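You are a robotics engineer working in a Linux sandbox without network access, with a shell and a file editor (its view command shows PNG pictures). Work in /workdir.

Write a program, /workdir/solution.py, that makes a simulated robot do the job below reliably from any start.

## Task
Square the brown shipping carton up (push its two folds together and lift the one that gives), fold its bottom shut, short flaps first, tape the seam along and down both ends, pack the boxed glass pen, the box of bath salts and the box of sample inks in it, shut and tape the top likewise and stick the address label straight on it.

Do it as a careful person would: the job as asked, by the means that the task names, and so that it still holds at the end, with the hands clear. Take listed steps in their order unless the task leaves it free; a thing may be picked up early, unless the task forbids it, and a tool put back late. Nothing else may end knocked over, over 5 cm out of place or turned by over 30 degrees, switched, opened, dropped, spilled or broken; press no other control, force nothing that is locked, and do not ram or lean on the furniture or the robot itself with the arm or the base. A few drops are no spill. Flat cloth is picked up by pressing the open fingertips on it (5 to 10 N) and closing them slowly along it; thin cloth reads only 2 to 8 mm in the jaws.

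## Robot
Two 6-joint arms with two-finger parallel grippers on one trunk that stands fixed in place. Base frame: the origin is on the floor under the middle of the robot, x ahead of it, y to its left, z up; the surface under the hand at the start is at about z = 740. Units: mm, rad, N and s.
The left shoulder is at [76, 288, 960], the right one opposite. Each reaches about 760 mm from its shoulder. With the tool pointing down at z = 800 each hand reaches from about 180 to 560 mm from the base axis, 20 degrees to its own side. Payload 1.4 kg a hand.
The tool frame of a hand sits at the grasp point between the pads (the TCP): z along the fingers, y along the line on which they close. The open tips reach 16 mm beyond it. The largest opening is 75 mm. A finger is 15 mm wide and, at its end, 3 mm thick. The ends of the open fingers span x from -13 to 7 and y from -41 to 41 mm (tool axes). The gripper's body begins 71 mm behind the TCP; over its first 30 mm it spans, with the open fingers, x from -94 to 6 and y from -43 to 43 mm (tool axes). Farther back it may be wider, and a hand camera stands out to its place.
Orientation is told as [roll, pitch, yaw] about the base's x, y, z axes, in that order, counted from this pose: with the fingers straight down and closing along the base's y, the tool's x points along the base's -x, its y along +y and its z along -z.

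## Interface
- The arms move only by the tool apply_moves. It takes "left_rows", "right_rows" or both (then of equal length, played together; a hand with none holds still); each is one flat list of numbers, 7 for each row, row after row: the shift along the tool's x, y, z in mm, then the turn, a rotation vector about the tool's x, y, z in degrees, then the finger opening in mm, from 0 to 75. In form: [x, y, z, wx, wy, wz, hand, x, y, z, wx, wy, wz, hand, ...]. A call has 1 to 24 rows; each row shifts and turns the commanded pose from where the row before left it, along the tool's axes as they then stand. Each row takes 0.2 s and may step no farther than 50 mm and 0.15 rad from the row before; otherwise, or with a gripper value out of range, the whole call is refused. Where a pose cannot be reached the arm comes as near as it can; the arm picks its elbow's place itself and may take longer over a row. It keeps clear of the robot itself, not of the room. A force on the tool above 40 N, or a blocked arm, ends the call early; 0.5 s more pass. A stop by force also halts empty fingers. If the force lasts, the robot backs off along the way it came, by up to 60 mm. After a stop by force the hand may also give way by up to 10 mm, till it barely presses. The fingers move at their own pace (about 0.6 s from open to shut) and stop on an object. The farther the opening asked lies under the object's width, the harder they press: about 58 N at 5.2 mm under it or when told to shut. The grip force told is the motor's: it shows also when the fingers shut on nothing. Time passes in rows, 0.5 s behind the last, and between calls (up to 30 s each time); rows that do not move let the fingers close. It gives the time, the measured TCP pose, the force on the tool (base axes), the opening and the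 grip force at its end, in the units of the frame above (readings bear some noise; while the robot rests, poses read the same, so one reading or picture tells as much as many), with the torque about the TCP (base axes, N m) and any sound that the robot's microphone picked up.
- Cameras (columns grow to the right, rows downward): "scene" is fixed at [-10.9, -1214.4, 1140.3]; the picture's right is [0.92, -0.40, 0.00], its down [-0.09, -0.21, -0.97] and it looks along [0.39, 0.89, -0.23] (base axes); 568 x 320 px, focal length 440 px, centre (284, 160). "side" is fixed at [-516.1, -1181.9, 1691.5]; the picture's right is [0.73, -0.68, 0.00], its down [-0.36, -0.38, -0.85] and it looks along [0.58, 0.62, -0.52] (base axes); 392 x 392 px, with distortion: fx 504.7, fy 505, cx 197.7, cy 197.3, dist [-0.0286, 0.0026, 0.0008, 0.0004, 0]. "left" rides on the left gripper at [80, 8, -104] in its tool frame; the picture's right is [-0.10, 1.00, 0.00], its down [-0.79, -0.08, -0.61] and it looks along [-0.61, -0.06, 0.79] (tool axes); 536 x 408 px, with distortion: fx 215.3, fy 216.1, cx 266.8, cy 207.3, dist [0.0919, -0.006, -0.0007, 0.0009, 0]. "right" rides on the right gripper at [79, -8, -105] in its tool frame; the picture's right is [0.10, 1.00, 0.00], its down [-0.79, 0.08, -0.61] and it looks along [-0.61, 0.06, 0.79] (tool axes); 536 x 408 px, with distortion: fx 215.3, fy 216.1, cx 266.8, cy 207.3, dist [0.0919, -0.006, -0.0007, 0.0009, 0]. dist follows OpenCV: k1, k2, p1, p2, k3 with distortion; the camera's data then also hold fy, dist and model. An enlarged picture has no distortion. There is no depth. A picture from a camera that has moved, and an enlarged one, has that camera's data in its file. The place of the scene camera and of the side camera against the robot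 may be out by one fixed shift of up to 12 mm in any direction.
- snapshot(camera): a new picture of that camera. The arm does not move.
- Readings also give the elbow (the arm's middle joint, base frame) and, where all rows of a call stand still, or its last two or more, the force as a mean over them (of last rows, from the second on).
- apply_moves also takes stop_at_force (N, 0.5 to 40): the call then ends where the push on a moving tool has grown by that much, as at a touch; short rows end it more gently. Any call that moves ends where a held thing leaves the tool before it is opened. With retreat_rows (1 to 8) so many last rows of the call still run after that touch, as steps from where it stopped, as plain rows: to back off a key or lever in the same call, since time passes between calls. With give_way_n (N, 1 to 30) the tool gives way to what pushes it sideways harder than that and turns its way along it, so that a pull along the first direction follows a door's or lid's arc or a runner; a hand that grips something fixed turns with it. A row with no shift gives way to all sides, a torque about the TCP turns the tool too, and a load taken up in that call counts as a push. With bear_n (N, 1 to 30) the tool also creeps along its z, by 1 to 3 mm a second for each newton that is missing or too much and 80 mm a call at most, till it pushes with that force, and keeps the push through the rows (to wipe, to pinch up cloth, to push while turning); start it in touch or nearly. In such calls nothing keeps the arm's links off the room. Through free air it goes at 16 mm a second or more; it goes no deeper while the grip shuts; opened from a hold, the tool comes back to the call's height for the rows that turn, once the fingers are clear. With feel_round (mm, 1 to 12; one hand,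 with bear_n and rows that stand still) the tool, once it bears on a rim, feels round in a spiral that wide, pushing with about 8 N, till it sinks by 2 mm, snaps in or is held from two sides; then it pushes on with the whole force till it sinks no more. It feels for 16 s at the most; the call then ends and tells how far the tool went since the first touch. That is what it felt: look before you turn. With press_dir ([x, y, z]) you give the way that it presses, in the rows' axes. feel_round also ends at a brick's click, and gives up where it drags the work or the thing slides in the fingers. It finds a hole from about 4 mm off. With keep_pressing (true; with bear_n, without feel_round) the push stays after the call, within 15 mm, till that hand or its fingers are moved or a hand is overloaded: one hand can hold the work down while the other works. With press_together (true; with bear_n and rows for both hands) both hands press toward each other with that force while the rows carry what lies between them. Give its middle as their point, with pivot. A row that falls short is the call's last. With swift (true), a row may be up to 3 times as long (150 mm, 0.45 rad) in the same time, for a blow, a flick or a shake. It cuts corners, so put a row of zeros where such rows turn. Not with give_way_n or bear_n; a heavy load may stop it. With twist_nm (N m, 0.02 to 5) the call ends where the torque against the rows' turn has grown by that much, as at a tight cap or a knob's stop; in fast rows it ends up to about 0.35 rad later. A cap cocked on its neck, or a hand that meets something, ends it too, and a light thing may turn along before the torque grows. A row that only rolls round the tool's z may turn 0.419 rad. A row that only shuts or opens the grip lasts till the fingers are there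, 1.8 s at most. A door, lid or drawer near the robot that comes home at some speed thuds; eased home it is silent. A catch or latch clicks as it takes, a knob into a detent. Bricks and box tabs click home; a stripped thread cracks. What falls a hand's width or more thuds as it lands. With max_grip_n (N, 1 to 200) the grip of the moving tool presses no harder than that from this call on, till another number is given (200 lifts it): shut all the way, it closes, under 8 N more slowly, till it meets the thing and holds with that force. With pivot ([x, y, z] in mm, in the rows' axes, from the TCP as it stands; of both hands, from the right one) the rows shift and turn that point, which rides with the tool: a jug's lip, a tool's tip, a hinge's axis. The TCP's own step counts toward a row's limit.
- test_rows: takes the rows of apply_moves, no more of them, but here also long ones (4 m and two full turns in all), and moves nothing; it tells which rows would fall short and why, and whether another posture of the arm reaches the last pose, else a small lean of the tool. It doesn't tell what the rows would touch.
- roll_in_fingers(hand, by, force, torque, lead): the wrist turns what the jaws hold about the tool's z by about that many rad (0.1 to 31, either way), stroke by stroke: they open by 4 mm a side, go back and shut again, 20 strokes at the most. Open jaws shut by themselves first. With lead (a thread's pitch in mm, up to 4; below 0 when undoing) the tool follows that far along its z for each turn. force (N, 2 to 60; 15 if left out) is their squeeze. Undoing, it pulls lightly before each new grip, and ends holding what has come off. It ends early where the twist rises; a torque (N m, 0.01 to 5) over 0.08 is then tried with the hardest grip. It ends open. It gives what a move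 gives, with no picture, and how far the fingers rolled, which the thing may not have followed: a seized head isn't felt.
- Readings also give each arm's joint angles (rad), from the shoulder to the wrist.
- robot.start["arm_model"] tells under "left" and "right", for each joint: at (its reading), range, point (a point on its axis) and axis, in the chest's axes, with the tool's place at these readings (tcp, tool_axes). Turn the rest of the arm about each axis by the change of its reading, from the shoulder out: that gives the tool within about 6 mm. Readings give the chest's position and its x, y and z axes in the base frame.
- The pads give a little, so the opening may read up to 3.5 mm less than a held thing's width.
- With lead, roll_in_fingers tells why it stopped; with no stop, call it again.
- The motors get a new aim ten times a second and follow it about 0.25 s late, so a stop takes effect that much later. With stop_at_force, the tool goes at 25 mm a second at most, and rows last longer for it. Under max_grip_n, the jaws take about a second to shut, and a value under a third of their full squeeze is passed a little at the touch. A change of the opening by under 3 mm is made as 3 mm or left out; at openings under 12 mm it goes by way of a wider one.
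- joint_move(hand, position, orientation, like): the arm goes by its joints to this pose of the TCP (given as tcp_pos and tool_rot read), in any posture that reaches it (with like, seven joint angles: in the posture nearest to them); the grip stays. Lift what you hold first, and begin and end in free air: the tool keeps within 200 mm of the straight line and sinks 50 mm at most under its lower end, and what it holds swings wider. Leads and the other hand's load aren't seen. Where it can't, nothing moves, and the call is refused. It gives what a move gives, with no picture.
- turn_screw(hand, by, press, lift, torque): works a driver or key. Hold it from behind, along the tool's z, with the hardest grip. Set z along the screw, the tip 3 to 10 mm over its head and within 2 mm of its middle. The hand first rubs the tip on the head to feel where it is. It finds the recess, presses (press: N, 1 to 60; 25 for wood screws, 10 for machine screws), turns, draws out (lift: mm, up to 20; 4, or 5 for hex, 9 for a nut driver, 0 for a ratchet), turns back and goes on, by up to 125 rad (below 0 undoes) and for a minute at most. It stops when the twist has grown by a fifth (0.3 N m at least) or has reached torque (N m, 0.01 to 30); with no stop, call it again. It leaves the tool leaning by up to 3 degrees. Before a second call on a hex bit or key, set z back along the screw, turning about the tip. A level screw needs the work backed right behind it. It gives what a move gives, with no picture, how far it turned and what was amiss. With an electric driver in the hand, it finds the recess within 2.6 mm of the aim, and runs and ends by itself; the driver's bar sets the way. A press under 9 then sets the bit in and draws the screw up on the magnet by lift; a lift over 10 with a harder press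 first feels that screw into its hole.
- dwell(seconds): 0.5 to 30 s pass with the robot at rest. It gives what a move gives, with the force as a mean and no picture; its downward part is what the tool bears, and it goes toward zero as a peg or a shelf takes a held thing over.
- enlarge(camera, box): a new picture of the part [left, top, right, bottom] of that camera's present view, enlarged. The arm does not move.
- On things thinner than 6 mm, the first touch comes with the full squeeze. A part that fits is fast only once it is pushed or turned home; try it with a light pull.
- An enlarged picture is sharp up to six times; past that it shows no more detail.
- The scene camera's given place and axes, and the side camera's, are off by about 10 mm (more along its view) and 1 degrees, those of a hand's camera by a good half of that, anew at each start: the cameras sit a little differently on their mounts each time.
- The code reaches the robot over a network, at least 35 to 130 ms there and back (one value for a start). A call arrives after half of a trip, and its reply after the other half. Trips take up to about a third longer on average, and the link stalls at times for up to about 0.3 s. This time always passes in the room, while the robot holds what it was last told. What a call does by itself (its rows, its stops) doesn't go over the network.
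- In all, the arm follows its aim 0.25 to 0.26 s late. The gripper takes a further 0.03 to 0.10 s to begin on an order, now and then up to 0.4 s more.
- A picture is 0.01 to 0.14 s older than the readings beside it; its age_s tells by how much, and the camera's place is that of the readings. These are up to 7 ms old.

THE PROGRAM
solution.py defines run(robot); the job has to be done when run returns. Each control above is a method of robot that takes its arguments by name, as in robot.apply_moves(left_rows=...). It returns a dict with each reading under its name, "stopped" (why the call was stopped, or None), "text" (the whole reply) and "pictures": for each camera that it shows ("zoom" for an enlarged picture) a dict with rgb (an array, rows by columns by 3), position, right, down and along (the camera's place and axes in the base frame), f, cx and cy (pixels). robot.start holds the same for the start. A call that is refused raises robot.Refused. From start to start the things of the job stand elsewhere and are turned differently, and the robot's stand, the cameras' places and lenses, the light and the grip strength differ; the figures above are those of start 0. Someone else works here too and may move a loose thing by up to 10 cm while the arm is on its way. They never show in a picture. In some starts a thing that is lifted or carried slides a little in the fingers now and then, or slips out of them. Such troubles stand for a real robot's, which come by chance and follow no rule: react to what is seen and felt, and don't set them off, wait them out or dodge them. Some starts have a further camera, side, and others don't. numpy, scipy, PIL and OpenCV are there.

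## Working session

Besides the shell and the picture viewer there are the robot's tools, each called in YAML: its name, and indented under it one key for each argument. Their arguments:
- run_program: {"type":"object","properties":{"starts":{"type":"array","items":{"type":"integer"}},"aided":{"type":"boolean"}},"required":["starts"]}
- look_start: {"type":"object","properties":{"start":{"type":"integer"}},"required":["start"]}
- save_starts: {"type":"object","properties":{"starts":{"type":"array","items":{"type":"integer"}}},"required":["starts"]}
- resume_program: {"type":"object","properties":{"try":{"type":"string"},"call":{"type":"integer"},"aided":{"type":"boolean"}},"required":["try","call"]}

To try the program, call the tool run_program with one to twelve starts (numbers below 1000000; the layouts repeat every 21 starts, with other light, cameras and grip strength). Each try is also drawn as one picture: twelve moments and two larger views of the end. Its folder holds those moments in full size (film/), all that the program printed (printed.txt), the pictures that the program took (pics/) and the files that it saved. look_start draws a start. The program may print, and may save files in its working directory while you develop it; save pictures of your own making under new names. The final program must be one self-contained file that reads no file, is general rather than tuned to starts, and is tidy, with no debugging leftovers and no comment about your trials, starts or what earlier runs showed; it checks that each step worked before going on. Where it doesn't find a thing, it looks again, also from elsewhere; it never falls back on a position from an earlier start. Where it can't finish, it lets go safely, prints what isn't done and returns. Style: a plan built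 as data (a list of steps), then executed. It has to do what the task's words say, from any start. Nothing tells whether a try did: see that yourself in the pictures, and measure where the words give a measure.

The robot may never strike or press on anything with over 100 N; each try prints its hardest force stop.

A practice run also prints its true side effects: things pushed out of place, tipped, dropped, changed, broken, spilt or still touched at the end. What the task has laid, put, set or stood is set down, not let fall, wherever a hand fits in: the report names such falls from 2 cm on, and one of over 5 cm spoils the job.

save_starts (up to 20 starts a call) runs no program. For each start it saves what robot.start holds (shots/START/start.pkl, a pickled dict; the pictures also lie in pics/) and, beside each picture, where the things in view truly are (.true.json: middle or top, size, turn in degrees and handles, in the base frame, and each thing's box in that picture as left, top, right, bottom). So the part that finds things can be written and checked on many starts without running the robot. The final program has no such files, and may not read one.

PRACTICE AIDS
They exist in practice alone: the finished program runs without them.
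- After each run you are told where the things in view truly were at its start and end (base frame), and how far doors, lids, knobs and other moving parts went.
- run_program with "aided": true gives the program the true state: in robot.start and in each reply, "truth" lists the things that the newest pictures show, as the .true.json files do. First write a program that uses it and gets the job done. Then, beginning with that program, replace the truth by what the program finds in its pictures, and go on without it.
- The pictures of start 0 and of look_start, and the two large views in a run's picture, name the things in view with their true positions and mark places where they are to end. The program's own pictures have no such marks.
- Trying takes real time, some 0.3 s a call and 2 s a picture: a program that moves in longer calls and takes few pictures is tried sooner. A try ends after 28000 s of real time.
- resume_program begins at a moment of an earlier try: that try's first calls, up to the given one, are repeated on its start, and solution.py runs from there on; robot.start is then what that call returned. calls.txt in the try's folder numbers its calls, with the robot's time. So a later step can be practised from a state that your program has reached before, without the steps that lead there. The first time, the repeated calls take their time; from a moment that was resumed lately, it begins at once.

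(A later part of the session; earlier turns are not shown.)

```bash
cd /workdir && cat src/job.py
```

```text
# ----------------------------------------------------------------------------------------------------------------------
# The job
# ----------------------------------------------------------------------------------------------------------------------

TAPING_GRASPS = [gun_grasp(True, lean) for lean in (-12, -6, 0)]
GUN_CHOICES = {(False, 30): 0, (False, 22): 0.5, (False, 14): 2, (False, 6): 5, (True, -12): 0, (True, -24): 0.3, (True, 0): 0.3, (True, 10): 2,
               (False, 35): 3, (False, 30, 10): 3, (False, 35, 12): 6, (False, 35, 20): 10, (False, 38, 26): 16, (False, 35, -12): 6}
GUN_GRASPS = [gun_grasp(*choice) for choice in GUN_CHOICES], list(GUN_CHOICES.values())
IDEAL_SITES = {SIDE: (410, -200, -5), BOTTOM: (430, -170, 3), TOP: (450, -165, 3)}
SLANTS = (40, 33)                                                 # by how much the carton may be turned for taping
SHIFTS = np.array(sorted(np.mgrid[-120:121:15, -165:76:15, 0:1].reshape(3, -1).T, key=lambda shift: np.hypot(shift[0], 1.3 * shift[1])))
TURNED_SHIFTS = (SHIFTS[:, None] + np.outer([0, -8, 8], Z)).reshape(-1, 3)
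UNSEEN = [Box(pose(), [0, -1100, 0], [1200, 500, TABLE + 80]), Box(pose(), [-300, 420, 0], [1200, 600, 2000]),
          Box(pose([550, 0, TABLE], rot(Y, 22)), [0, -650, 0], [300, 20, 310])]           # kept clear of till the room is known


CREASED = 40                                                      # the angle from which a flap counts as creased
NO_ROOM = "there is no room to work in"


def shut(carton):
    return carton.folded(WALLS, carton.up, 90)


def roomiest(sites, suits, leeways=(9, 4, 0)):
    """The first of these sites that suits even if the carton misses it by as much as may be."""
    misses = np.array([[1, 0.6, -0.25], [1, 0.6, 0.25], [-1, -0.6, 0]])
    suiting = tee(filter(suits, sites), len(leeways))
    return first((site for leeway, sites in zip(leeways, suiting) for site in sites if all(map(suits, site + leeway * misses))), NO_ROOM)


class Job:
    """For each step, a method that does it and one that tells whether it is done."""

    def __init__(self, robot):
        rig = self.rig = Rig(robot)
        self.calibration, self.sight, self.hands = Calibration(rig), Sight(rig), Handling(rig)
        self.carrying = Carrying(rig, self.sight)
        self.packing, self.taping, self.labelling = Packing(rig, self.carrying), Taping(rig, self.hands), Labelling(rig, self.hands)
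        self.goods = {thing.name: thing for thing in (boxed("pen", "purple", [200, 44, 33], 1.0), boxed("bath salts", "yellow", [100, 55, 40], 2.0),
                                                      boxed("inks", "teal", [80, 52, 45], 1.5))}
        self.gun, self.label = Gun(), Label()
        self.sites, self.slants = {}, {}                           # where the carton is squared and each end closed, how it is taped
        self.stands, self.landings = {}, {}                        # where it can be tumbled, where it shall be when an end has come up
        self.moved, self.packed, self.attempt = set(), set(), 0
        self.label_laid = self.label_pressed = False
        rig.obstacles["unseen"] = UNSEEN

    def see_carton(self):
        """The carton, looked at anew if it has been touched."""
        hands = self.hands
        if hands.guesses:
            hands.place_carton(self.sight.find_carton(hands.guesses, hands.bent))
            hands.guesses = []
        return hands.carton

    # Getting to know the place

    def find_mounts(self):
        for arm in self.rig.arms:
            if not arm.mounted and not arm.find_mount(self.rig.look(arm)):
                arm.find_mount(self.sight.scan(arm.name, (250, 600), (-400, 100)))

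    def mounts_found(self):
        return all(arm.mounted for arm in self.rig.arms)

    def calibrate(self):
        rig, calibration = self.rig, self.calibration
        for arm in (rig.right, rig.left):
            calibration.add(rig.look(arm))
        for arm in (rig.right, rig.left):
            rig.park(rig.other(arm))
            for _ in range(14):
                if calibration.count(arm) >= 8:
                    break
                view = calibration.next_view(arm) if calibration.views else None
                if view is None:
                    calibration.add(self.sight.scan(arm.name, (250, 700), (-500, 50)))
                else:
                    rig.travel(arm, view)
                    calibration.add(rig.look(arm))

    def calibrated(self):
        return all(self.calibration.count(arm) >= 7 for arm in self.rig.arms)

    def survey(self):
        sight = self.sight
        pictures = self.calibration.pictures() + [sight.scan(*area) for area in AREAS[:4]]
        carton = lying_carton(self.calibration.carton, 2)
        sight.table = table = find_table(pictures, carton.corners()[:, 0].min())
        self.rig.obstacles["room"] = room_boxes(table, first([find_board(pictures, table)], "the board with the instructions is not found"))
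        for thing in [self.label, self.gun, *self.goods.values()]:
            sight.search(thing, pictures)
        self.hands.place_carton(carton)
        self.calibration.views.clear()
        del self.rig.obstacles["unseen"]

    def surveyed(self):
        return self.hands.carton is not None

    # Making room

    def plan_taping(self, carton, grasps=TAPING_GRASPS):
        for grasp in grasps:
            with self.rig.right.supposing(**load_of(self.gun, grasp), grip=self.gun.width), self.rig.without(self.gun.name):
                strip = self.taping.plan(shut(carton), grasp)
            if strip:
                return strip
        return None

    def plan_closing(self, carton):
        """How to fold the long flaps, where the seam can be taped as well; or None."""
        return self.plan_taping(carton) and self.hands.plan_folding(carton.folded(SHORT_WALLS, carton.up, 90), LONG_WALLS)

    def suits_lying(self, carton):
        """Whether the carton can be squared and stood up from where it lies."""
        hands = self.hands
        return (self.sight.on_table(carton.frame[:3, 3], 70) and hands.plan_bending(carton, raising(2))
                and hands.plan_bending(carton, overbending(64)) and self.plan_tumble(carton, BOTTOM, 3))

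    def suits_closing(self, carton, slant, leeway):
        """Whether the standing carton can be closed at its site, also if it stands a little nearer or farther."""
        hands, slanted = self.hands, [carton.at([carton.site[0] + off, carton.site[1], slant]) for off in (0, -leeway, leeway)]
        return (self.sight.on_table(carton.frame[:3, 3], 90) and hands.has_room([carton, *slanted], 10) and all(map(self.plan_taping, slanted))
                and hands.plan_push(carton, slanted[0]) and hands.plan_folding(carton, SHORT_WALLS) and self.plan_closing(slanted[0]))

    def suits_turning(self, carton):
        """Whether the carton, with its bottom shut, can be stood upright from where it lies."""
        return self.plan_turn(carton, carton.at(carton.site, TOP))

    def handover_spots(self, thing):
        """Places where a box may be set down for the right hand, and how awkward they are for it."""
        spots = np.array([thing.lying(x, y, yaw) for x in range(240, 541, 20) for y in range(-40, 181, 20) for yaw in range(0, 360, 15)])
        spots = spots[self.carrying.room_at(thing, spots) > 10]
        return spots, self.carrying.rate(self.rig.right, thing, spots, packing_grasps(thing)).min(axis=1)

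    def suits_packing(self, carton, spots):
        """Whether the right hand can pack the carton at its site, with so many places beside it to take each box from."""
        with self.rig.without(carton=carton.boxes()):
            return self.sight.on_table(carton.frame[:3, 3], 85) and self.hands.has_room([carton], 10) and all(
                (self.handover_spots(thing)[1] < 10).sum() >= spots and self.packing.plan(carton, thing, packing_grasps(thing)[0])
                for thing in self.goods.values())

    def choose_sites(self):
        """Chooses where the carton shall lie and stand, as if the gun and the goods were out of the way."""
        tube, sites, stands = Carton(np.eye(4)), self.sites, self.stands
        tray = tube.folded(WALLS, BOTTOM, 90)
        with self.rig.without(self.gun.name, *self.goods):
            for up, carton in ((TOP, tray), (BOTTOM, tube)):
                choices = ((site, slant, leeway) for leeway in (12, 0) for site in IDEAL_SITES[up] + SHIFTS for slant in SLANTS)
                sites[up], self.slants[up], _ = first((c for c in choices if self.suits_closing(carton.at(c[0], up), *c[1:])), NO_ROOM)
            choices = (site for spots in (14, 2) for site in sites[TOP] + SHIFTS[:90] if self.suits_packing(tray.at(site, TOP), spots))
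            self.landings = {BOTTOM: sites[BOTTOM], TOP: first(choices, NO_ROOM)}
            stands[TOP] = roomiest(self.landings[TOP] + TURNED_SHIFTS, lambda site: self.suits_turning(tray.at(site, SIDE)))
            stands[BOTTOM] = roomiest(sites[BOTTOM] + TURNED_SHIFTS, lambda site: self.plan_tumble(tray.at(site, BOTTOM), TOP, 1))
            sites[SIDE] = roomiest(IDEAL_SITES[SIDE] + TURNED_SHIFTS[:300], lambda site: self.suits_lying(tube.at(site, SIDE)), (16, 9, 4, 0))

    def sites_chosen(self):
        return SIDE in self.sites

    def crowding(self, thing, frames):
        """For frames of a thing, by how many mm it reaches into the space that the hands need round the carton."""
        frames, balls, (xs, ys, _) = np.reshape(frames, (-1, 4, 4)), thing.balls(), np.transpose([*self.sites.values(), *self.stands.values(), *self.landings.values()])
        space = Box(pose(), [-500, ys.min() - 330, 0], [xs.max() + 180, ys.max() + 300, 2000])
        centres = balls[:, :3] @ frames[:, :3, :3].transpose(0, 2, 1) + frames[:, None, :3, 3]
        return np.maximum((balls[:, 3] - space.distance(centres)).max(axis=1), 0)

    def crowding_goods(self):
        return [thing for thing in self.goods.values() if thing.name not in self.moved and self.crowding(thing, thing.frame) > 0]

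    def move_goods(self, thing, spots, costs, dragging):
        """The left hand takes a box to the best of these spots. Tells whether it can."""
        choices = np.array([(flipped, lean, roll) for flipped in (0, 1) for lean in range(-40, 41, 10) for roll in (0, -8, 8, -15, 15)])
        grasps, awkward = [box_grasp(thing, *choice) for choice in choices], np.abs(choices) ** [1, 1, 3] @ [0, 0.05, 0.007]
        if dragging and (self.carrying.rate(self.rig.left, thing, thing.frame, grasps) + awkward).min() > 12:
            self.carrying.drag(self.rig.left, thing, grasps, awkward)
        return self.carrying.move(self.rig.left, thing, grasps, awkward, spots, costs)

    def clear_goods(self):
        while self.crowding_goods():
            for dragging, thing in product((False, True), sorted(self.crowding_goods(), key=lambda thing: -thing.frame[1, 3])):
                spots = np.array([thing.lying(x, y, yaw) for x in range(240, 661, 30) for y in range(100, 431, 25) for yaw in range(0, 360, 30)])
                if self.move_goods(thing, spots, self.crowding(thing, spots) / 3 - spots[:, 1, 3] / 60 + thing.span(spots, X) / 60, dragging):
                    self.moved.add(thing.name)
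                    break
            else:
                raise Trouble("the goods cannot be moved out of the way")

    def goods_clear(self):
        return not self.crowding_goods()

    def lay_gun_ready(self):
        """Lays the gun out of the way and so that the right hand can take it in the grasp for taping."""
        gun, right = self.gun, self.rig.right
        spots = np.array([gun.lying(x, y, yaw) for x in range(300, 661, 30) for y in range(-800, -439, 30) for yaw in range(0, 360, 12)])
        costs = self.carrying.rate(right, gun, spots, TAPING_GRASPS).max(axis=1) + self.crowding(gun, spots) / 3
        if not self.carrying.move(right, gun, *GUN_GRASPS, spots, costs):
            raise Trouble("the tape gun cannot be laid ready")
        self.moved.add(gun.name)

    def gun_ready(self):
        gun = self.gun
        within_reach = np.isfinite(self.carrying.rate(self.rig.right, gun, gun.frame, TAPING_GRASPS)).all()
        return within_reach and (gun.name in self.moved or not self.crowding(gun, gun.frame))

    def return_gun(self):
        spots = [nudged(self.gun.home, [x, y, yaw]) for x in (0, -12, 12) for y in (0, -12, 12) for yaw in (0, -8, 8)]
        costs = np.array([sum(gap(spot, self.gun.home)) for spot in spots])
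        if not self.carrying.move(self.rig.right, self.gun, *GUN_GRASPS, spots, costs):
            raise Trouble("the tape gun cannot be put back")

    def gun_returned(self):
        return self.gun.home is None or np.less(gap(self.gun.frame, self.gun.home), (28, 15)).all()

    # Squaring the carton, and turning it

    def slide(self):
        self.hands.expect(self.hands.carton)
        carton = self.see_carton()
        goal = lying_carton(bed_of(carton.copy(corner=90).at(self.sites[SIDE])), carton.corner)
        self.hands.slide(first([self.hands.plan_slide(carton, goal)], "the hands cannot slide the carton"))

    def slid(self):
        carton = self.see_carton()
        near = np.less(gap(bed_of(carton), bed_of(carton.copy(corner=90).at(self.sites[SIDE]))), np.multiply([20, 6], 1 + self.attempt / 2)).all()
        return near and (self.attempt > 2 or self.suits_lying(lying_carton(bed_of(carton), 90)))

    def bend(self, phases):
        carton = self.see_carton()
        self.hands.bend(first([self.hands.plan_bending(carton, phases(carton.corner))], "the hands cannot reach the carton's folds"))

    def open_up(self):
        if self.see_carton().corner < 8 and not self.slid():
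            self.slide()
        self.bend(raising)

    def opened_up(self):
        return self.see_carton().corner > 50

    def square(self):
        self.bend(overbending if self.opened_up() else raising)

    def squared(self):
        return self.see_carton().corner > 85

    def slanted(self, end):
        return np.r_[self.sites[end][:2], self.slants[end]]

    def bring_nearer(self, site):
        """Pushes the standing carton toward a site or, where no push helps, carries it there."""
        def remoteness(carton):
            return np.linalg.norm((carton.site - site) * [1, 1, 2])

        hands, carton = self.hands, self.hands.carton
        goals = [carton.at(site + shift) for shift in SHIFTS[:13]]
        pushes = filter(None, (hands.plan_push(carton, goal) for goal in goals))
        push = next((push for push in pushes if remoteness(push.stages[-1]) < 0.85 * remoteness(carton)), None)
        if push:
            hands.push(push)
        else:
            hands.tumble(first((hands.plan_tumble(carton, goal) for goal in goals), "the hands cannot move the carton"))

    def arrange(self, planner, site):
        """Brings the standing carton to a site, or near it to where the planner has a plan for it, and gives that plan."""
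        def suits(site):
            there = carton.at(site)
            with self.rig.without(carton=there.boxes()):
                return self.sight.on_table(there.frame[:3, 3], 80) and self.hands.has_room([there]) and planner(there)

        for attempt in range(7):
            carton = self.see_carton()
            near = (np.abs(carton.site - site) < np.multiply([20, 20, 7], 1 + attempt / 3 + self.attempt / 2)).all()
            plan = near and planner(carton)
            if plan:
                return plan
            if near or not suits(site):
                site = roomiest(site + TURNED_SHIFTS, suits, (8, 0))
            self.bring_nearer(site)
        raise Trouble("the carton does not come to where the hands can work on it")

    def plan_turn(self, carton, goal):
        return self.sight.on_table(np.array([carton.frame, goal.frame])[:, :3, 3], [[65], [85]]).all() and self.hands.plan_tumble(carton, goal)

    def plan_tumble(self, carton, toward, choices=13):
        """How to give the carton the next quarter turn toward having an end uppermost, or None."""
        stand, landing = self.stands[toward], self.landings[toward]
        if carton.up == SIDE:
            sites = [*np.linspace(landing, stand, int(np.linalg.norm(landing - stand) / 20), False), *stand + SHIFTS[:choices]]
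            goals = (carton.at(site, toward) for site in sites)
        else:
            goals = (goal for site in stand + SHIFTS[:choices] for goal in [carton.at(site, SIDE)] if toward == BOTTOM or self.suits_turning(goal))
        return next(filter(None, (self.plan_turn(carton, goal) for goal in goals)), None)

    def turn_over(self, up):
        """Tumbles the carton by quarter turns till this end of it is uppermost."""
        for _ in range(2):
            carton, planner = self.see_carton(), partial(self.plan_tumble, toward=up)
            if carton.up == SIDE and not self.squared():
                self.square()
            elif carton.up == SIDE:
                self.hands.tumble(first(map(planner, (carton, carton.copy(corner=90))), "the hands cannot turn the carton over"))
            elif carton.up != up:
                self.hands.tumble(self.arrange(planner, self.stands[carton.up]))

    def turned_over(self, up):
        return self.see_carton().up == up

    # Closing an end

    def flap_angles(self, walls, end):
        return [self.see_carton().flaps[wall, end] for wall in walls]

    def fold_short_flaps(self, end):
        self.hands.fold(self.arrange(partial(self.hands.plan_folding, walls=SHORT_WALLS), self.sites[end]))

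    def short_flaps_folded(self, end):
        return min(self.flap_angles(SHORT_WALLS, end)) > 82

    def fold_long_flaps(self, end):
        folded = self.hands.fold(self.arrange(self.plan_closing, self.slanted(end)))
        if not folded and max(self.flap_angles(LONG_WALLS, end)) < CREASED / 2:
            self.fold_short_flaps(end)

    def long_flaps_folded(self, end):
        return min(self.flap_angles(LONG_WALLS, end)) > CREASED

    def tape(self, end):
        rig, gun = self.rig, self.gun
        if not self.long_flaps_folded(end):
            self.fold_long_flaps(end)
        if not self.gun_ready():
            self.lay_gun_ready()
        self.carrying.take(rig.right, gun, self.arrange(self.plan_taping, self.slanted(end)).grasp)
        for _ in range(2):
            self.carrying.regard(rig.right)
            strip = first([self.plan_taping(self.hands.carton, [gun.grasp])], "the gun cannot be drawn over the carton")
            rig.travel(rig.right, strip.start)
        self.taping.tape(strip, shut(self.hands.carton))
        self.carrying.set_down(rig.right, gun.frame)

    def taped(self, end):
        if min(self.flap_angles(LONG_WALLS, end)) > 80:
            if self.sight.taped(self.hands.carton, lenient=self.attempt > 1):
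                return True
            self.hands.expect(self.hands.carton.folded(LONG_WALLS, end, SET * 90))
        return False

    # Packing and labelling

    def pack(self, name):
        thing, right, carrying = self.goods[name], self.rig.right, self.carrying
        grasps = packing_grasps(thing)
        self.arrange(partial(self.packing.plan, thing=thing, grasp=grasps[0]), self.landings[TOP])
        if carrying.rate(right, thing, thing.frame, grasps).min() > 10:
            if not self.move_goods(thing, *self.handover_spots(thing), True):
                raise Trouble(f"the left hand cannot pass the {name} to the right one")
        carrying.take(right, thing, grasps[carrying.rate(right, thing, thing.frame, grasps).argmin()])
        self.packing.lower(self.hands.carton, thing)
        self.hands.expect(self.hands.carton)
        if self.sight.inside(right, thing, self.hands.carton):
            self.packed.add(name)
        else:
            self.sight.search(thing)

    def is_packed(self, name):
        return name in self.packed

    def stick_label(self):
        rig, label, labelling = self.rig, self.label, self.labelling
        if self.label_laid and self.label_on_carton() is None:
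            self.sight.search(label)
            self.label_laid = self.label_pressed = False
        if not self.label_laid:
            self.arrange(partial(labelling.plan, label=label.frame), self.slanted(TOP))
            rig.park(rig.right)
            self.sight.inspect(rig.left, label)
            plan = first([labelling.plan(self.hands.carton, label.frame)], "the label cannot be reached")
            labelling.take(plan.take)
            self.label_laid = True
            labelling.lay(plan.lay, plan.pin)
        self.hands.expect(self.hands.carton)
        labelling.dab(*first([labelling.plan_dabbing(self.hands.carton)], "the label cannot be pressed on"))
        self.label_pressed = True

    def label_on_carton(self):
        """By how many degrees the label on the carton is askew, or None where it isn't seen there."""
        spot = seam_of(self.see_carton()) @ LABEL_SPOT
        for arm, elevations in product(self.rig.arms[::-1], ((60, 88), (40, 65))):
            frame = found_near(self.label, [self.rig.watch(arm, self.label.marks(spot)[0].corners(), (180, 260), elevations)], spot, 30)
            self.note("label seen", frame is not None and gap(frame, spot))
            if frame is not None:
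                return gap(frame, spot)[1]
        return None

    def labelled(self):
        askew = self.label_on_carton() if self.label_pressed else None
        return askew is not None and askew < 10

    def let_go(self):
        self.carrying.recover()

    def hands_empty(self):
        return not self.carrying.loads

    def clear_hands(self):
        for arm in self.rig.arms:
            self.rig.park(arm)

    def hands_clear(self):
        return all(np.abs(arm.q - PARKED[arm.name]).max() < 0.3 for arm in self.rig.arms)


Step = namedtuple("Step", "name do done arguments", defaults=[()])
TRIES = 5


def closing(name, end):
    return [Step(f"fold the short flaps of the {name}", Job.fold_short_flaps, Job.short_flaps_folded, [end]),
            Step(f"fold the long flaps of the {name}", Job.fold_long_flaps, Job.long_flaps_folded, [end]),
            Step(f"tape the {name}", Job.tape, Job.taped, [end])]


TIDYING = [Step("set down what the hands hold", Job.let_go, Job.hands_empty),
           Step("put the tape gun back", Job.return_gun, Job.gun_returned),
           Step("take the hands clear", Job.clear_hands, Job.hands_clear)]
PLAN = [Step("find how the cameras sit on the hands", Job.find_mounts, Job.mounts_found),
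        Step("find the carton and calibrate the arms on it", Job.calibrate, Job.calibrated),
        Step("find the table and the things on it", Job.survey, Job.surveyed),
        Step("choose where to work", Job.choose_sites, Job.sites_chosen),
        Step("move the goods out of the way", Job.clear_goods, Job.goods_clear),
        Step("lay the tape gun ready", Job.lay_gun_ready, Job.gun_ready),
        Step("slide the flat carton to its site", Job.slide, Job.slid),
        Step("push the carton's folds together", Job.open_up, Job.opened_up),
        Step("square the carton", Job.square, Job.squared),
        Step("stand the carton bottom up", Job.turn_over, Job.turned_over, [BOTTOM]),
        *closing("bottom", BOTTOM),
        Step("stand the carton upright", Job.turn_over, Job.turned_over, [TOP]),
        *(Step(f"pack the {name}", Job.pack, Job.is_packed, [name]) for name in SEATS),
        *closing("top", TOP),
        Step("stick the label on", Job.stick_label, Job.labelled)]


def work(job, step):
    """Does a step until its check is passed. Tells whether it was."""
    troubled, job.rig.wariness = False, 0.0
    for attempt in range(TRIES + 1):
        try:
            if troubled:
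                job.carrying.recover()
            job.attempt, job.rig.squeeze, troubled = attempt, 1.5 * attempt * troubled, False
            if step.done(job, *step.arguments):
                return True
            if attempt < TRIES:
                step.do(job, *step.arguments)
        except Exception as trouble:
            print(f"{step.name}: {trouble}")
            troubled = True
    return False


def run(robot):
    job, undone = Job(robot), list(PLAN)
    while undone and work(job, undone[0]):
        undone.pop(0)
    undone += [step for step in TIDYING if not work(job, step)]
    print("Not done: " + "; ".join(step.name for step in undone) if undone else "Done.")
```

```bash
cd /workdir && cat src/handling.py
```

```text
# ----------------------------------------------------------------------------------------------------------------------
# Handling the carton with the fingertips
# ----------------------------------------------------------------------------------------------------------------------


def downward_turns(count, rolls):
    """Orientations of a tool, spread evenly from straight down to a little above level."""
    k = np.arange(count) + 0.5
    heights, bearings = -1 + 1.15 * k / count, k * np.pi * (3 - np.sqrt(5))
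    ways = np.column_stack([np.sqrt(1 - heights ** 2) * np.cos(bearings), np.sqrt(1 - heights ** 2) * np.sin(bearings), heights])
    return np.array([axes(way, Z) @ rot(Z, roll) for way in ways for roll in np.arange(rolls) * 360 / rolls])


COARSE_TURNS, FINE_TURNS = downward_turns(90, 16), downward_turns(220, 16)
RISE = 20                                                         # how far over their middles the upright carton's walls are clamped
STEEPEST = 13                                                     # fingertips that point down farther slide on an upright wall
LEVEL_TURNS = np.array([axes(rot(Z, swing) @ rot(X, -pitch) @ Y, Z) @ rot(Z, roll)
                        for pitch in (8, STEEPEST) for swing in range(-44, 17, 4) for roll in range(0, 360, 20)])
TABLE_TOP = Box(pose(), [0, -2000, 0], [2000, 2000, TABLE])


def touching(point, normal, turns):
    """For each orientation, the tool's pose with which the fingertips touch a surface at this point."""
    depth = (-(normal @ turns) @ TIP_CORNERS.T).max(axis=-1)
    return poses_of(point + depth[..., None] * normal - turns @ TIP, turns)


def fingertip_layers(points, normals, lean, weight=1.0, turns=FINE_TURNS, steady=True, sliding=0.0):
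    """The poses with which closed fingertips may touch each of these points, leaning by so much at most, and their costs.

    A steady hand keeps its orientation. Sliding is the cost of a pose in which the fingertips slide on upright card."""
    leans = np.degrees(np.arccos(-normals @ turns[:, :, 2].T))
    allowed = leans < lean
    useful = allowed.all(axis=0) if steady else allowed.any(axis=0)
    slides = (normals[:, 2:] < 0.65) & (-turns[:, 2, 2] > np.sin(np.radians(STEEPEST)))
    return dict(layers=[touching(point, normal, turns[useful]) for point, normal in zip(points, normals)],
                costs=np.where(allowed, weight * (leans / 60) ** 2 + sliding * slides, np.inf)[:, useful], links=steady or None)


def paired_turns(rolls, leans):
    """Orientations with which both open fingertips touch a face that looks along y, and which may follow which."""
    turns = np.array([rot(Y, roll) @ axes(-Y, X) @ rot(Y, lean) for roll in rolls for lean in leans])
    roll, lean = np.divmod(np.arange(len(turns)), len(leans))
    return turns, (roll[:, None] == roll) & (np.abs(lean[:, None] - lean) <= 2), np.tile(leans, len(rolls))


Carry = namedtuple("Carry", "ways grips pushes end")
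Bend = namedtuple("Bend", "ways bed phases")
Press = namedtuple("Press", "ways stages tracks pushes braces", defaults=[{}])
Fold = namedtuple("Fold", "press wall_of angles")
Creasing = namedtuple("Creasing", "last place radii moments")
Touch = namedtuple("Touch", "tip tilt force opening", defaults=[0 * Z, 0])
Hold = namedtuple("Hold", "corner left right")
Phase = namedtuple("Phase", "holds settle wait", defaults=[False, 0])

DRAGS = [(lean, [x, y, 9], [190, -y, 12.5]) for lean in (30, 40) for x, y in ((-40, 0), (-80, 0), (-80, -40), (-80, 40))]
SET = 0.6                                                         # the share of a bend that a crease keeps
CREASINGS = {SHORT_WALLS: Creasing(148, 0, ([0, 90, 148], [62, 56, 38]), ([17, 60, 90, 150], [350, 370, 260, 170])),
             LONG_WALLS: Creasing(90, -20, ([0, 90], [60, 54]), ([14, 25, 55, 70, 90], [350, 430, 430, 340, 260]))}


def row_at(rows, place):
    """What lies at a place between rows."""
    k = min(int(place), len(rows) - 2)
    return (k + 1 - place) * np.array(rows[k]) + (place - k) * np.array(rows[k + 1])


def inward_and_up(normal):
    """The direction into a surface, and the part of the upward one that lies in it."""
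    normal = unit(normal)
    return np.array([-normal, Z - normal[2] * normal])


def stroke(creasing, start):
    """Rows of a flap's angle, the fingertips' distance from its crease and their force, for folding it on from an angle."""
    angles = np.linspace(start, creasing.last, 2 + int((creasing.last - start) / 18))
    radii, moments = np.interp(angles, *creasing.radii), np.interp(angles, *creasing.moments)
    return np.column_stack([angles, radii, moments * np.minimum((angles - start) / (15 + 0.4 * start), 1) / radii])


def at_folds(corner, share=1.0, left_off=(0, 0, 0), right_off=(0, 0, 0)):
    """The left fingertips on the table at the left fold, and the right ones pushing the right fold toward them."""
    sine, cosine, beyond = np.sin(np.radians(corner)), np.cos(np.radians(corner)), max(corner - 90, 0)
    fold = np.array([LENGTH / 2 + WIDTH * cosine + BOARD * sine + 5 - beyond / 15, 0, WIDTH * sine - 3.2 + beyond / 10])
    force = share * np.interp(corner, [5, 8, 12, 20, 30, 45, 60, 90], [24, 22, 19, 14, 10, 7, 5, 4])
    push, down = force * unit(fold + LENGTH / 2 * X), (2 + 0.15 * force) * (not np.any(left_off))
    return Hold(corner, Touch(np.add([-117, 0, 1], left_off), np.interp(corner, [60, 100], [45, 57]), push * [1, 1, 0] - down * Z),
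                Touch(fold + right_off, np.interp(corner, [0, 30, 80, 110], [0, -10, -10, 8]), -push))


def astride(corner, along=0.0, down=0.0, right_off=(0, 0, 0), left_off=(0, 0, 0), opening=32):
    """The right fingers astride the raised fold, one on the upper wall and one on the right wall; the left ones at the left fold."""
    tilt, slope = np.interp(corner, [104, 136], [-30, -10]), np.radians(max(corner, 60))
    half = rot(Y, -tilt) @ X * opening / 2
    fold = LENGTH / 2 * X + rot(Y, -corner) @ X * WIDTH + BOARD * np.array([1 / np.tan(slope / 2), 0, 2])
    on_wall = fold + 2 * half[2] * np.array([1 / np.tan(slope), 0, 1])
    return Hold(corner, at_folds(max(corner, 100), 0.7, left_off).left,
                Touch(on_wall - half + right_off, tilt, np.array([-along, 0, -down]), opening))


ASIDE = (-115, 0, 170)


def raising(corner):
    """The phases that push the two folds together until the walls lean past upright, and let them spring back."""
    def beyond(*angles):
        return [at_folds(max(angle, corner)) for angle in angles]
    return [Phase([at_folds(corner, 0, (-18, 0, 40), (15, 0, 48)), at_folds(corner, 0, (-7, 0, 0.5), (10, 0, 0))], settle=True),
            Phase([at_folds(corner, 0)] + beyond(2, 5, 8, 13)),
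            Phase(beyond(19, 24, 30, 42, 54)),
            Phase(beyond(66, 78, 90, 100, 108, 116), wait=12),
            Phase([at_folds(104, 0), at_folds(90, 0), at_folds(76, 0), at_folds(62, 0, (-12, 0, 3), (12, 0, 0)),
                   at_folds(62, 0, (-24, 0, 45), (17, 0, 50))])]


def overbending(corner, wait=15):
    """The phases that take the walls from their resting angle to their stop, from where they spring back square."""
    return [Phase([astride(corner, right_off=(12, 0, 34)), astride(corner, right_off=(11, 0, 6))], settle=True),
            Phase([astride(corner, 0, 1, (9, 0, 0)), astride(corner, 1, 1.5), astride((corner + 90) / 2, 3, 2.5), astride(90, 3.5, 3),
                   astride(102, 3.5, 4), astride(114, 1, 7.5)]),
            Phase([astride(114, 0.5, 7.5, left_off=off) for off in ((-26, 0, 10), (-62, 0, 60), ASIDE)]),
            Phase([astride(angle, 0, 7, left_off=ASIDE) for angle in (121, 128, 136)], wait=wait),
            Phase([astride(angle, 0, down, (4, 0, 0), ASIDE) for angle, down in ((125, 4), (114, 3), (102, 2), (90, 1))]
                  + [astride(90, 0, 0, off, ASIDE) for off in ((10, 0, 6), (14, 0, 36))])]


class Handling:
    """What the two hands do with the carton."""

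    def __init__(self, rig):
        self.rig, self.carton, self.guesses, self.bent = rig, None, [], []

    def place_carton(self, carton):
        self.carton = carton
        self.rig.obstacles["carton"] = carton.boxes()

    def expect(self, carton, *alternatives, bent=()):
        """Notes what the carton should be like after the next action, what else it may be like, and which flaps are bent."""
        self.guesses, self.bent = [carton, self.carton, *alternatives], bent

    def has_room(self, stages, margin=3.0):
        """Whether the carton keeps clear of all other things in these stages."""
        outlines = [np.vstack([box.skeleton() for box in stage.boxes()]) for stage in stages]
        points = np.vstack(outlines + [outline * [1, 1, 0] + Z * (TABLE + height)
                                       for outline, stage in zip(outlines, stages) if stage.corner < 100 for height in (15, 74)])
        return all(box.distance(points).min() > margin - self.rig.squeeze for box in self.rig.besides("carton"))

    def go_to(self, ways, grips=None):
        """Takes the hands through free air to where their ways begin."""
        self.rig.fingers(grips or dict.fromkeys(ways, 0))
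        self.rig.gather({arm: way.qs[0] for arm, way in ways.items()})
        self.rig.settle(*ways, within=1.2)
        self.note("arrived")

    def plan_touches(self, tracks, stages, leans, away=((20, 0), (20, 0)), **limits):
        """Ways for the closed fingertips along rows of points and normals, leaning by so much at most.

        They begin and end away from the surface: off it and above it by the first of these pairs, and by the others in turn."""
        rows = [0, *range(len(stages)), *[-1] * (len(away) - 1)]
        offs, heights = np.array([away[0], *[(0, 0)] * len(stages), *away[1:]]).T
        wishes, touched = {}, [[TABLE_TOP, *stages[row].boxes()] for row in rows]
        for arm, track in tracks.items():
            points, normals = np.array(track)[rows].swapaxes(0, 1)
            points = points + offs[:, None] * normals + np.outer(heights, Z)
            lean = np.broadcast_to(leans[arm], len(stages))[rows, None]
            wishes[arm] = dict(**fingertip_layers(points, normals, lean, **limits), grip=0, ignore=("carton", "table"), room=4, touched=touched)
        return self.rig.plan_both(wishes)

    def plan_slide(self, carton, goal):
        """How two fingertips drag the flat carton to another site, or None."""
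        stages = [carton] + [carton.copy(frame) for frame in line([carton.frame, goal.frame], 40, 8)]
        for lean, *spots in DRAGS if self.has_room(stages[2:] + stages[-1:]) else ():
            tracks = {arm: np.array([apply(bed_of(stage), spot) for stage in stages]) for arm, spot in zip(self.rig.arms, spots)}
            ways = self.plan_touches({arm: [(point, Z) for point in track] for arm, track in tracks.items()}, stages, dict.fromkeys(tracks, lean))
            if ways:
                return Carry(ways, None, {arm: unit(track[-1] - track[0] + 1e-6) for arm, track in tracks.items()}, stages[-1])
        return None

    def slide(self, plan):
        rig, ways = self.rig, plan.ways
        self.expect(plan.end)
        self.go_to(ways)
        rig.straight({arm: way.poses[[1, 1]] for arm, way in ways.items()}, {arm: [0 * Z, -5 * Z] for arm in ways}, rows=3)
        rig.straight({arm: way.poses[2:-1] for arm, way in ways.items()}, {arm: 1.7 * plan.pushes[arm] - 5 * Z for arm in ways}, step=10)
        self.place_carton(plan.end)
        rig.straight({arm: way.poses[-2:] for arm, way in ways.items()}, rows=3)

    def plan_bending(self, carton, phases):
        """How both hands' closed fingertips go through the holds of these phases on the lying carton, or None."""
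        def hand(touch, pitch):
            turned = bed[:3, :3] @ rot(X, pitch) @ axes(rot(Y, -touch.tilt) @ -Z, -Y)
            return pose(apply(bed, touch.tip) - turned @ TIP, turned)
        bed, holds, pitches = bed_of(carton), [hold for phase in phases for hold in phase.holds], np.arange(-24, 49, 12)
        stages = [lying_carton(bed, hold.corner) for hold in holds]
        ways = self.has_room(stages[::2]) and self.rig.plan_both({
            arm: dict(layers=[[hand(getattr(hold, arm.name), pitch) for pitch in pitches] for hold in holds], costs=(pitches / 40) ** 2,
                      links=np.abs(pitches[:, None] - pitches) <= 12, grip=getattr(holds[0], arm.name).opening, ignore=("carton", "table"), room=2,
                      touched=[[TABLE_TOP, *stage.boxes()] for stage in stages])
            for arm in self.rig.arms})
        return Bend(ways, bed, phases) if ways else None

    def bend(self, plan):
        """Takes the fingertips through the phases, and checks that the carton keeps up with them."""
        rig, (ways, bed, phases), done = self.rig, plan, 0
        self.expect(*(lying_carton(bed, corner) for corner in (phases[-1].holds[-1].corner + 3, 78, 48, 32, 16)))
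        self.go_to(ways, {arm: getattr(phases[0].holds[0], arm.name).opening for arm in ways})
        for phase in phases:
            part, done = slice(done, done + len(phase.holds)), done + len(phase.holds)
            thrusts = {arm: [bed[:3, :3] @ getattr(hold, arm.name).force for hold in phase.holds] for arm in ways}
            rig.straight({arm: way.poses[part] for arm, way in ways.items()}, thrusts, rows=4)
            self.place_carton(lying_carton(bed, phase.holds[-1].corner))
            self.note("bent", phase.holds[-1].corner)
            if phase.settle:
                rig.settle(rig.right, within=0.6)
            if max(gap(arm.tool, arm.target)[0] for arm in ways) > 28:
                raise Trouble("the fingertips have slipped off the carton")
            if phase.wait:
                rig.call("dwell", seconds=phase.wait)

    def plan_tumble(self, carton, goal):
        """How the hands lift the carton between its short walls, turn it about its long axis and set it down, or None.

        The left hand's open fingertips turn it; it pivots on the closed fingertips of the right."""
        rig = self.rig
        frames = [carton.copy(frame).rested().frame for frame in line([carton.frame, goal.frame], 70, 15)]
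        frames = [carton.frame] * 2 + [shifted(frame, 20 * Z) for frame in [carton.frame] + frames] + frames[-1:] * 2
        stages = [carton.copy(frame) for frame in frames]
        spot = np.array([0, BOARD / 2, RISE * (TOP in (carton.up, goal.up))])
        faces = {arm: np.array([stage.wall(carton.short_wall(arm.side)) for stage in stages]) @ pose(spot) for arm in rig.arms}
        for face in faces.values():
            face[[0, -1]] = face[[0, -1]] @ pose(22 * Y)
        turns, links, leans = paired_turns(np.arange(0, 360, 15), np.arange(-21, 29, 7))
        drives = faces[rig.left][:, None] @ touching(0 * Y, Y, turns)
        on_wall = spot[2] + 41 * np.abs(turns[:, 2, 1]) < HEIGHT / 2 - 10
        costs = np.where(on_wall & (-drives[..., 2, 2] <= np.sin(np.radians(STEEPEST))), (leans / 25) ** 2, np.inf)
        pivots = fingertip_layers(faces[rig.right][:, :3, 3], faces[rig.right][:, :3, 1], 36, 3, LEVEL_TURNS)
        scene = dict(ignore=("carton",), touched=[stage.boxes() for stage in stages])
        ways = self.has_room(stages[2:-1]) and rig.plan_both({rig.left: dict(layers=drives, costs=costs, links=links, grip=75, **scene),
                                                              rig.right: dict(**pivots, grip=0, **scene)})
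        pushes = {arm: -face[:, :3, 1] for arm, face in faces.items()}
        return Carry(ways, {rig.left: 75, rig.right: 0}, pushes, stages[-1]) if ways else None

    def tumble(self, plan, force=9.0):
        rig, (ways, grips, pushes, end) = self.rig, plan
        self.expect(end, self.carton.at(end.site))
        self.go_to(ways, grips)
        rig.straight({arm: shifted(way.poses[1], 2 * pushes[arm][1]) for arm, way in ways.items()}, rows=5)
        rig.straight({arm: way.poses[1] for arm, way in ways.items()}, {arm: force * pushes[arm][1] for arm in ways}, rows=4)
        self.note("clamped")
        rig.straight({arm: way.poses[2:-1] for arm, way in ways.items()}, {arm: force * pushes[arm][2:-1] for arm in ways}, step=12, degrees=3)
        self.note("carried")
        self.place_carton(end)
        rig.straight({arm: way.poses[-2:] for arm, way in ways.items()}, rows=4)

    def bear(self, plan, places, extras, share=1.0):
        """Takes the fingertips to places on their ways, counted in stages, with a share of their pushes and of some extra ones."""
        goals, forces = {}, {}
        for arm, place in places.items():
            k, poses = min(int(place), len(plan.stages) - 2), plan.ways[arm].poses
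            goals[arm] = blend(poses[k + 1], poses[k + 2], place - k)
            forces[arm] = share * (row_at(plan.pushes[arm], place) + extras[arm] @ inward_and_up(row_at(plan.tracks[arm], place)[1]))
        self.rig.straight(goals, forces, rows=2)

    def work_along(self, plan, parts, within, hold=0):
        """Takes the fingertips through the stages in so many steps each, pushing into the card and up along it as hard as it takes to
        keep within so many mm of their ways. Gives the place that they have got to and their extra pushes."""
        self.go_to(plan.ways)
        extras, last = dict.fromkeys(plan.ways, np.zeros(2)), len(plan.stages) - 1
        for place in [*np.linspace(0, last, int(last * parts) + 1), *[last] * hold]:
            bracing = [arm for arm, since in plan.braces.items() if place > since]
            extras.update(dict.fromkeys(bracing, np.zeros(2)))
            ways = {arm: inward_and_up(row_at(plan.tracks[arm], place)[1]) for arm in extras if arm not in bracing}
            for _ in range(4):
                self.bear(plan, dict.fromkeys(extras, place), extras)
                lags = np.array([ways[arm] @ arm.lag() for arm in ways])
                lags[:, 1] -= np.clip(lags[:, 1], -3, 3)
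                for arm, lag in zip(ways, lags):
                    extras[arm] = np.clip(extras[arm] + 0.6 * lag * [arm.stiffness(ways[arm][0]), arm.stiffness(Z)], [-5, -3], [9, 5])
                self.note("borne", place, *(arm.thrust for arm in self.rig.arms))
                if np.abs(lags).max() < within * (0.5 if place == last else 1):
                    break
            if np.abs(lags).max() > 20 or lags[:, 0].max() > 12:
                return place - 0.01, extras
            if place == last and hold:
                self.rig.call("dwell", seconds=2)
        return last, extras

    def pull_up(self, arms):
        """Takes hands that have lost their way on the carton straight up from where they are."""
        self.rig.straight({arm: arm.tool for arm in arms}, rows=2)
        for arm, _ in product(arms, range(3)):
            with suppress(Trouble):
                self.rig.straight({arm: shifted(arm.target, 25 * Z - 6 * unit((arm.target[:3, 3] - arm.chain.points[0]) * [1, 1, 0]))})

    def plan_push(self, carton, goal):
        """How two fingertips push the standing carton toward another site, or None.

        They slide on its walls. So they either shove it crosswise by a long wall, or move it lengthwise and turn it by its short walls;
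        where these are out of reach, they guide or turn it between its long walls."""
        def between_long_walls(lever):
            leftward = np.sign(seam_of(carton)[1, 1]) * Y
            return {arm: (arm.side * ((WIDTH / 2 + BOARD) * leftward + lever * np.cross(Z, leftward)), arm.side * leftward) for arm in arms}

        turning, arms = goal.site[2] - carton.site[2], self.rig.arms
        midway = seam_of(carton.at((carton.site + goal.site) / 2))
        lengthwise, crosswise, _ = (goal.site - carton.site) * [1, 1, 0] @ midway[:3, :3]
        normal, lever = -np.sign(crosswise) * Y, np.clip(140 * turning / (abs(lengthwise) + 1), -45, 45)
        shove = (abs(crosswise) / 6, crosswise * midway[:3, 1] + np.clip(turning, -abs(crosswise) / 2, abs(crosswise) / 2) * Z,
                 {arm: ((WIDTH / 2 + BOARD) * normal - 70 * arm.side * X, normal) for arm in arms})
        twirl = (max(abs(lengthwise) / 6, abs(turning) / 3), lengthwise * midway[:3, 0] + turning * Z,
                 {arm: (-arm.side * ((LENGTH / 2 + BOARD) * X + lever * Y), -arm.side * X) for arm in arms})
        guide = (abs(crosswise) / 7, crosswise * midway[:3, 1], between_long_walls(0))
        swing = (min(abs(turning) / 15, 1), np.clip(turning, -30, 30) * Z, between_long_walls(60 * np.sign(turning)))
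        for need, move, touches in sorted([shove, twirl, guide, swing], key=lambda choice: -choice[0]):
            stages = [carton] + [carton.copy(frame) for frame in line([carton.frame, carton.at(carton.site + move).frame], 30, 12)]
            tracks = {arm: [(apply(seam, point - 42 * Z), seam[:3, :3] @ normal) for seam in map(seam_of, stages)] for arm, (point, normal) in touches.items()}
            ways = need >= 1 and self.has_room(stages[1:]) and self.plan_touches(
                tracks, stages, dict.fromkeys(arms, 70), [(20, 0), (16, 0), (30, 130)], weight=2, turns=COARSE_TURNS, steady=False)
            if ways:
                return Press(ways, stages, tracks, dict.fromkeys(arms, np.zeros((len(stages), 3))))
        return None

    def push(self, plan):
        self.expect(plan.stages[-1])
        place, _ = self.work_along(plan, 2, 4)
        self.note("pushed")
        self.rig.obstacles["carton"] = self.carton.boxes() + plan.stages[-1].boxes()
        if place < len(plan.stages) - 1:
            self.pull_up(plan.ways)
        else:
            self.rig.straight({arm: way.poses[-2:] for arm, way in plan.ways.items()})

    def plan_folding(self, carton, walls):
        """How the closed fingertips fold the upper flaps of the short or the long walls, or None.

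        The short flaps are folded together; a tube that stands askew would collapse between sliding fingertips. Of the long ones, the
        first is folded while the other hand holds the carton low on the second flap, and the second while the first is held down."""
        askew = carton.up == BOTTOM and walls == SHORT_WALLS and abs(carton.corner - 90) > 3
        carton, end, arms, creasing = carton.copy(corner=90), carton.up, self.rig.arms, CREASINGS[walls]
        wall_of = {arm: carton.short_wall(arm.side) if walls == SHORT_WALLS else carton.long_wall(arm.side) for arm in arms}
        starts = {arm: min(carton.flaps[wall, end], 80) for arm, wall in wall_of.items()}
        strokes = {arm: stroke(creasing, min(starts.values()) if walls == SHORT_WALLS else starts[arm]) for arm in arms}
        angles, tracks, pushes, braces, leans = {}, {}, {}, {}, dict.fromkeys(arms, 80)
        if walls == LONG_WALLS:
            second, leader = sorted(arms, key=lambda arm: starts[arm] - 8 * arm.side)
            holding = [[starts[second] + 1.4 * push, 34, push] for push in strokes[leader][:, 2] * np.cos(np.radians(strokes[leader][:, 0]))]
            holding[-1], count = [starts[second] - 12, 40, 0], len(strokes[second]) + 1
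            braces[leader], leans[leader] = len(holding) - 1, [80] * len(holding) + [36] * count
            strokes = {leader: np.vstack([strokes[leader], [[90, 54, 14]] * count]),
                       second: np.vstack([holding, [starts[second] - 8, 60, 0], strokes[second]])}
        for arm in arms:
            faces = np.array([carton.flap(wall_of[arm], end, angle) for angle in strokes[arm][:, 0]])
            tracks[arm] = [(apply(face, [creasing.place * arm.side, BOARD / 2, radius]), face[:3, 1]) for face, radius in zip(faces, strokes[arm][:, 1])]
            angles[arm], pushes[arm] = strokes[arm][:, 0], -faces[:, :3, 1] * strokes[arm][:, 2:]
        for arm, since in braces.items():
            pushes[arm][since:] -= pushes[self.rig.other(arm)][since:] * [1, 1, 0]
        stages = [carton.folded([wall_of[arms[0]]], end, ours).folded([wall_of[arms[1]]], end, theirs) for ours, theirs in zip(*angles.values())]
        ways = self.plan_touches(tracks, stages, leans, [(14, 0), (0, 0)], weight=4, turns=COARSE_TURNS, steady=False, sliding=15 * askew)
        return ways and Fold(Press(ways, stages, tracks, pushes, braces), wall_of, angles)

    def fold(self, plan, hold=3):
        """Folds flaps step by step, holds them for their creases to set, and lets them spring back. Tells whether they went all the way."""
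        (press, wall_of, angles), carton = plan, self.carton
        flaps = [(wall, carton.up) for wall in wall_of.values()]
        self.expect(carton, bent=flaps)
        place, extras = self.work_along(press, 2.3, 6, hold)
        self.note("folded", place)
        places, backs = np.linspace(0, place, 200), {}
        for arm, wall in wall_of.items():
            passed = np.interp(places, range(len(press.stages)), angles[arm])
            resting = max(SET * passed[-1], carton.flaps[wall, carton.up])
            backs[arm] = [max(places[passed <= angle], default=0) for angle in np.linspace(passed[-1], resting - 6, 5)[1:]]
            carton = carton.folded([wall], carton.up, resting)
        self.expect(carton, bent=flaps)
        if place < len(press.stages) - 1:
            self.pull_up(press.ways)
            return False
        for k, share in enumerate((0.6, 0.3, 0.1, 0)):
            self.bear(press, {arm: back[k] for arm, back in backs.items()}, extras, share)
        self.place_carton(carton)
        self.rig.straight({arm: shifted(arm.target, 22 * unit(0.7 * Z + row_at(press.tracks[arm], back[-1])[1])) for arm, back in backs.items()})
        with suppress(Trouble):
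            self.rig.straight({arm: shifted(arm.target, 20 * Z) for arm in backs})
        return True
```

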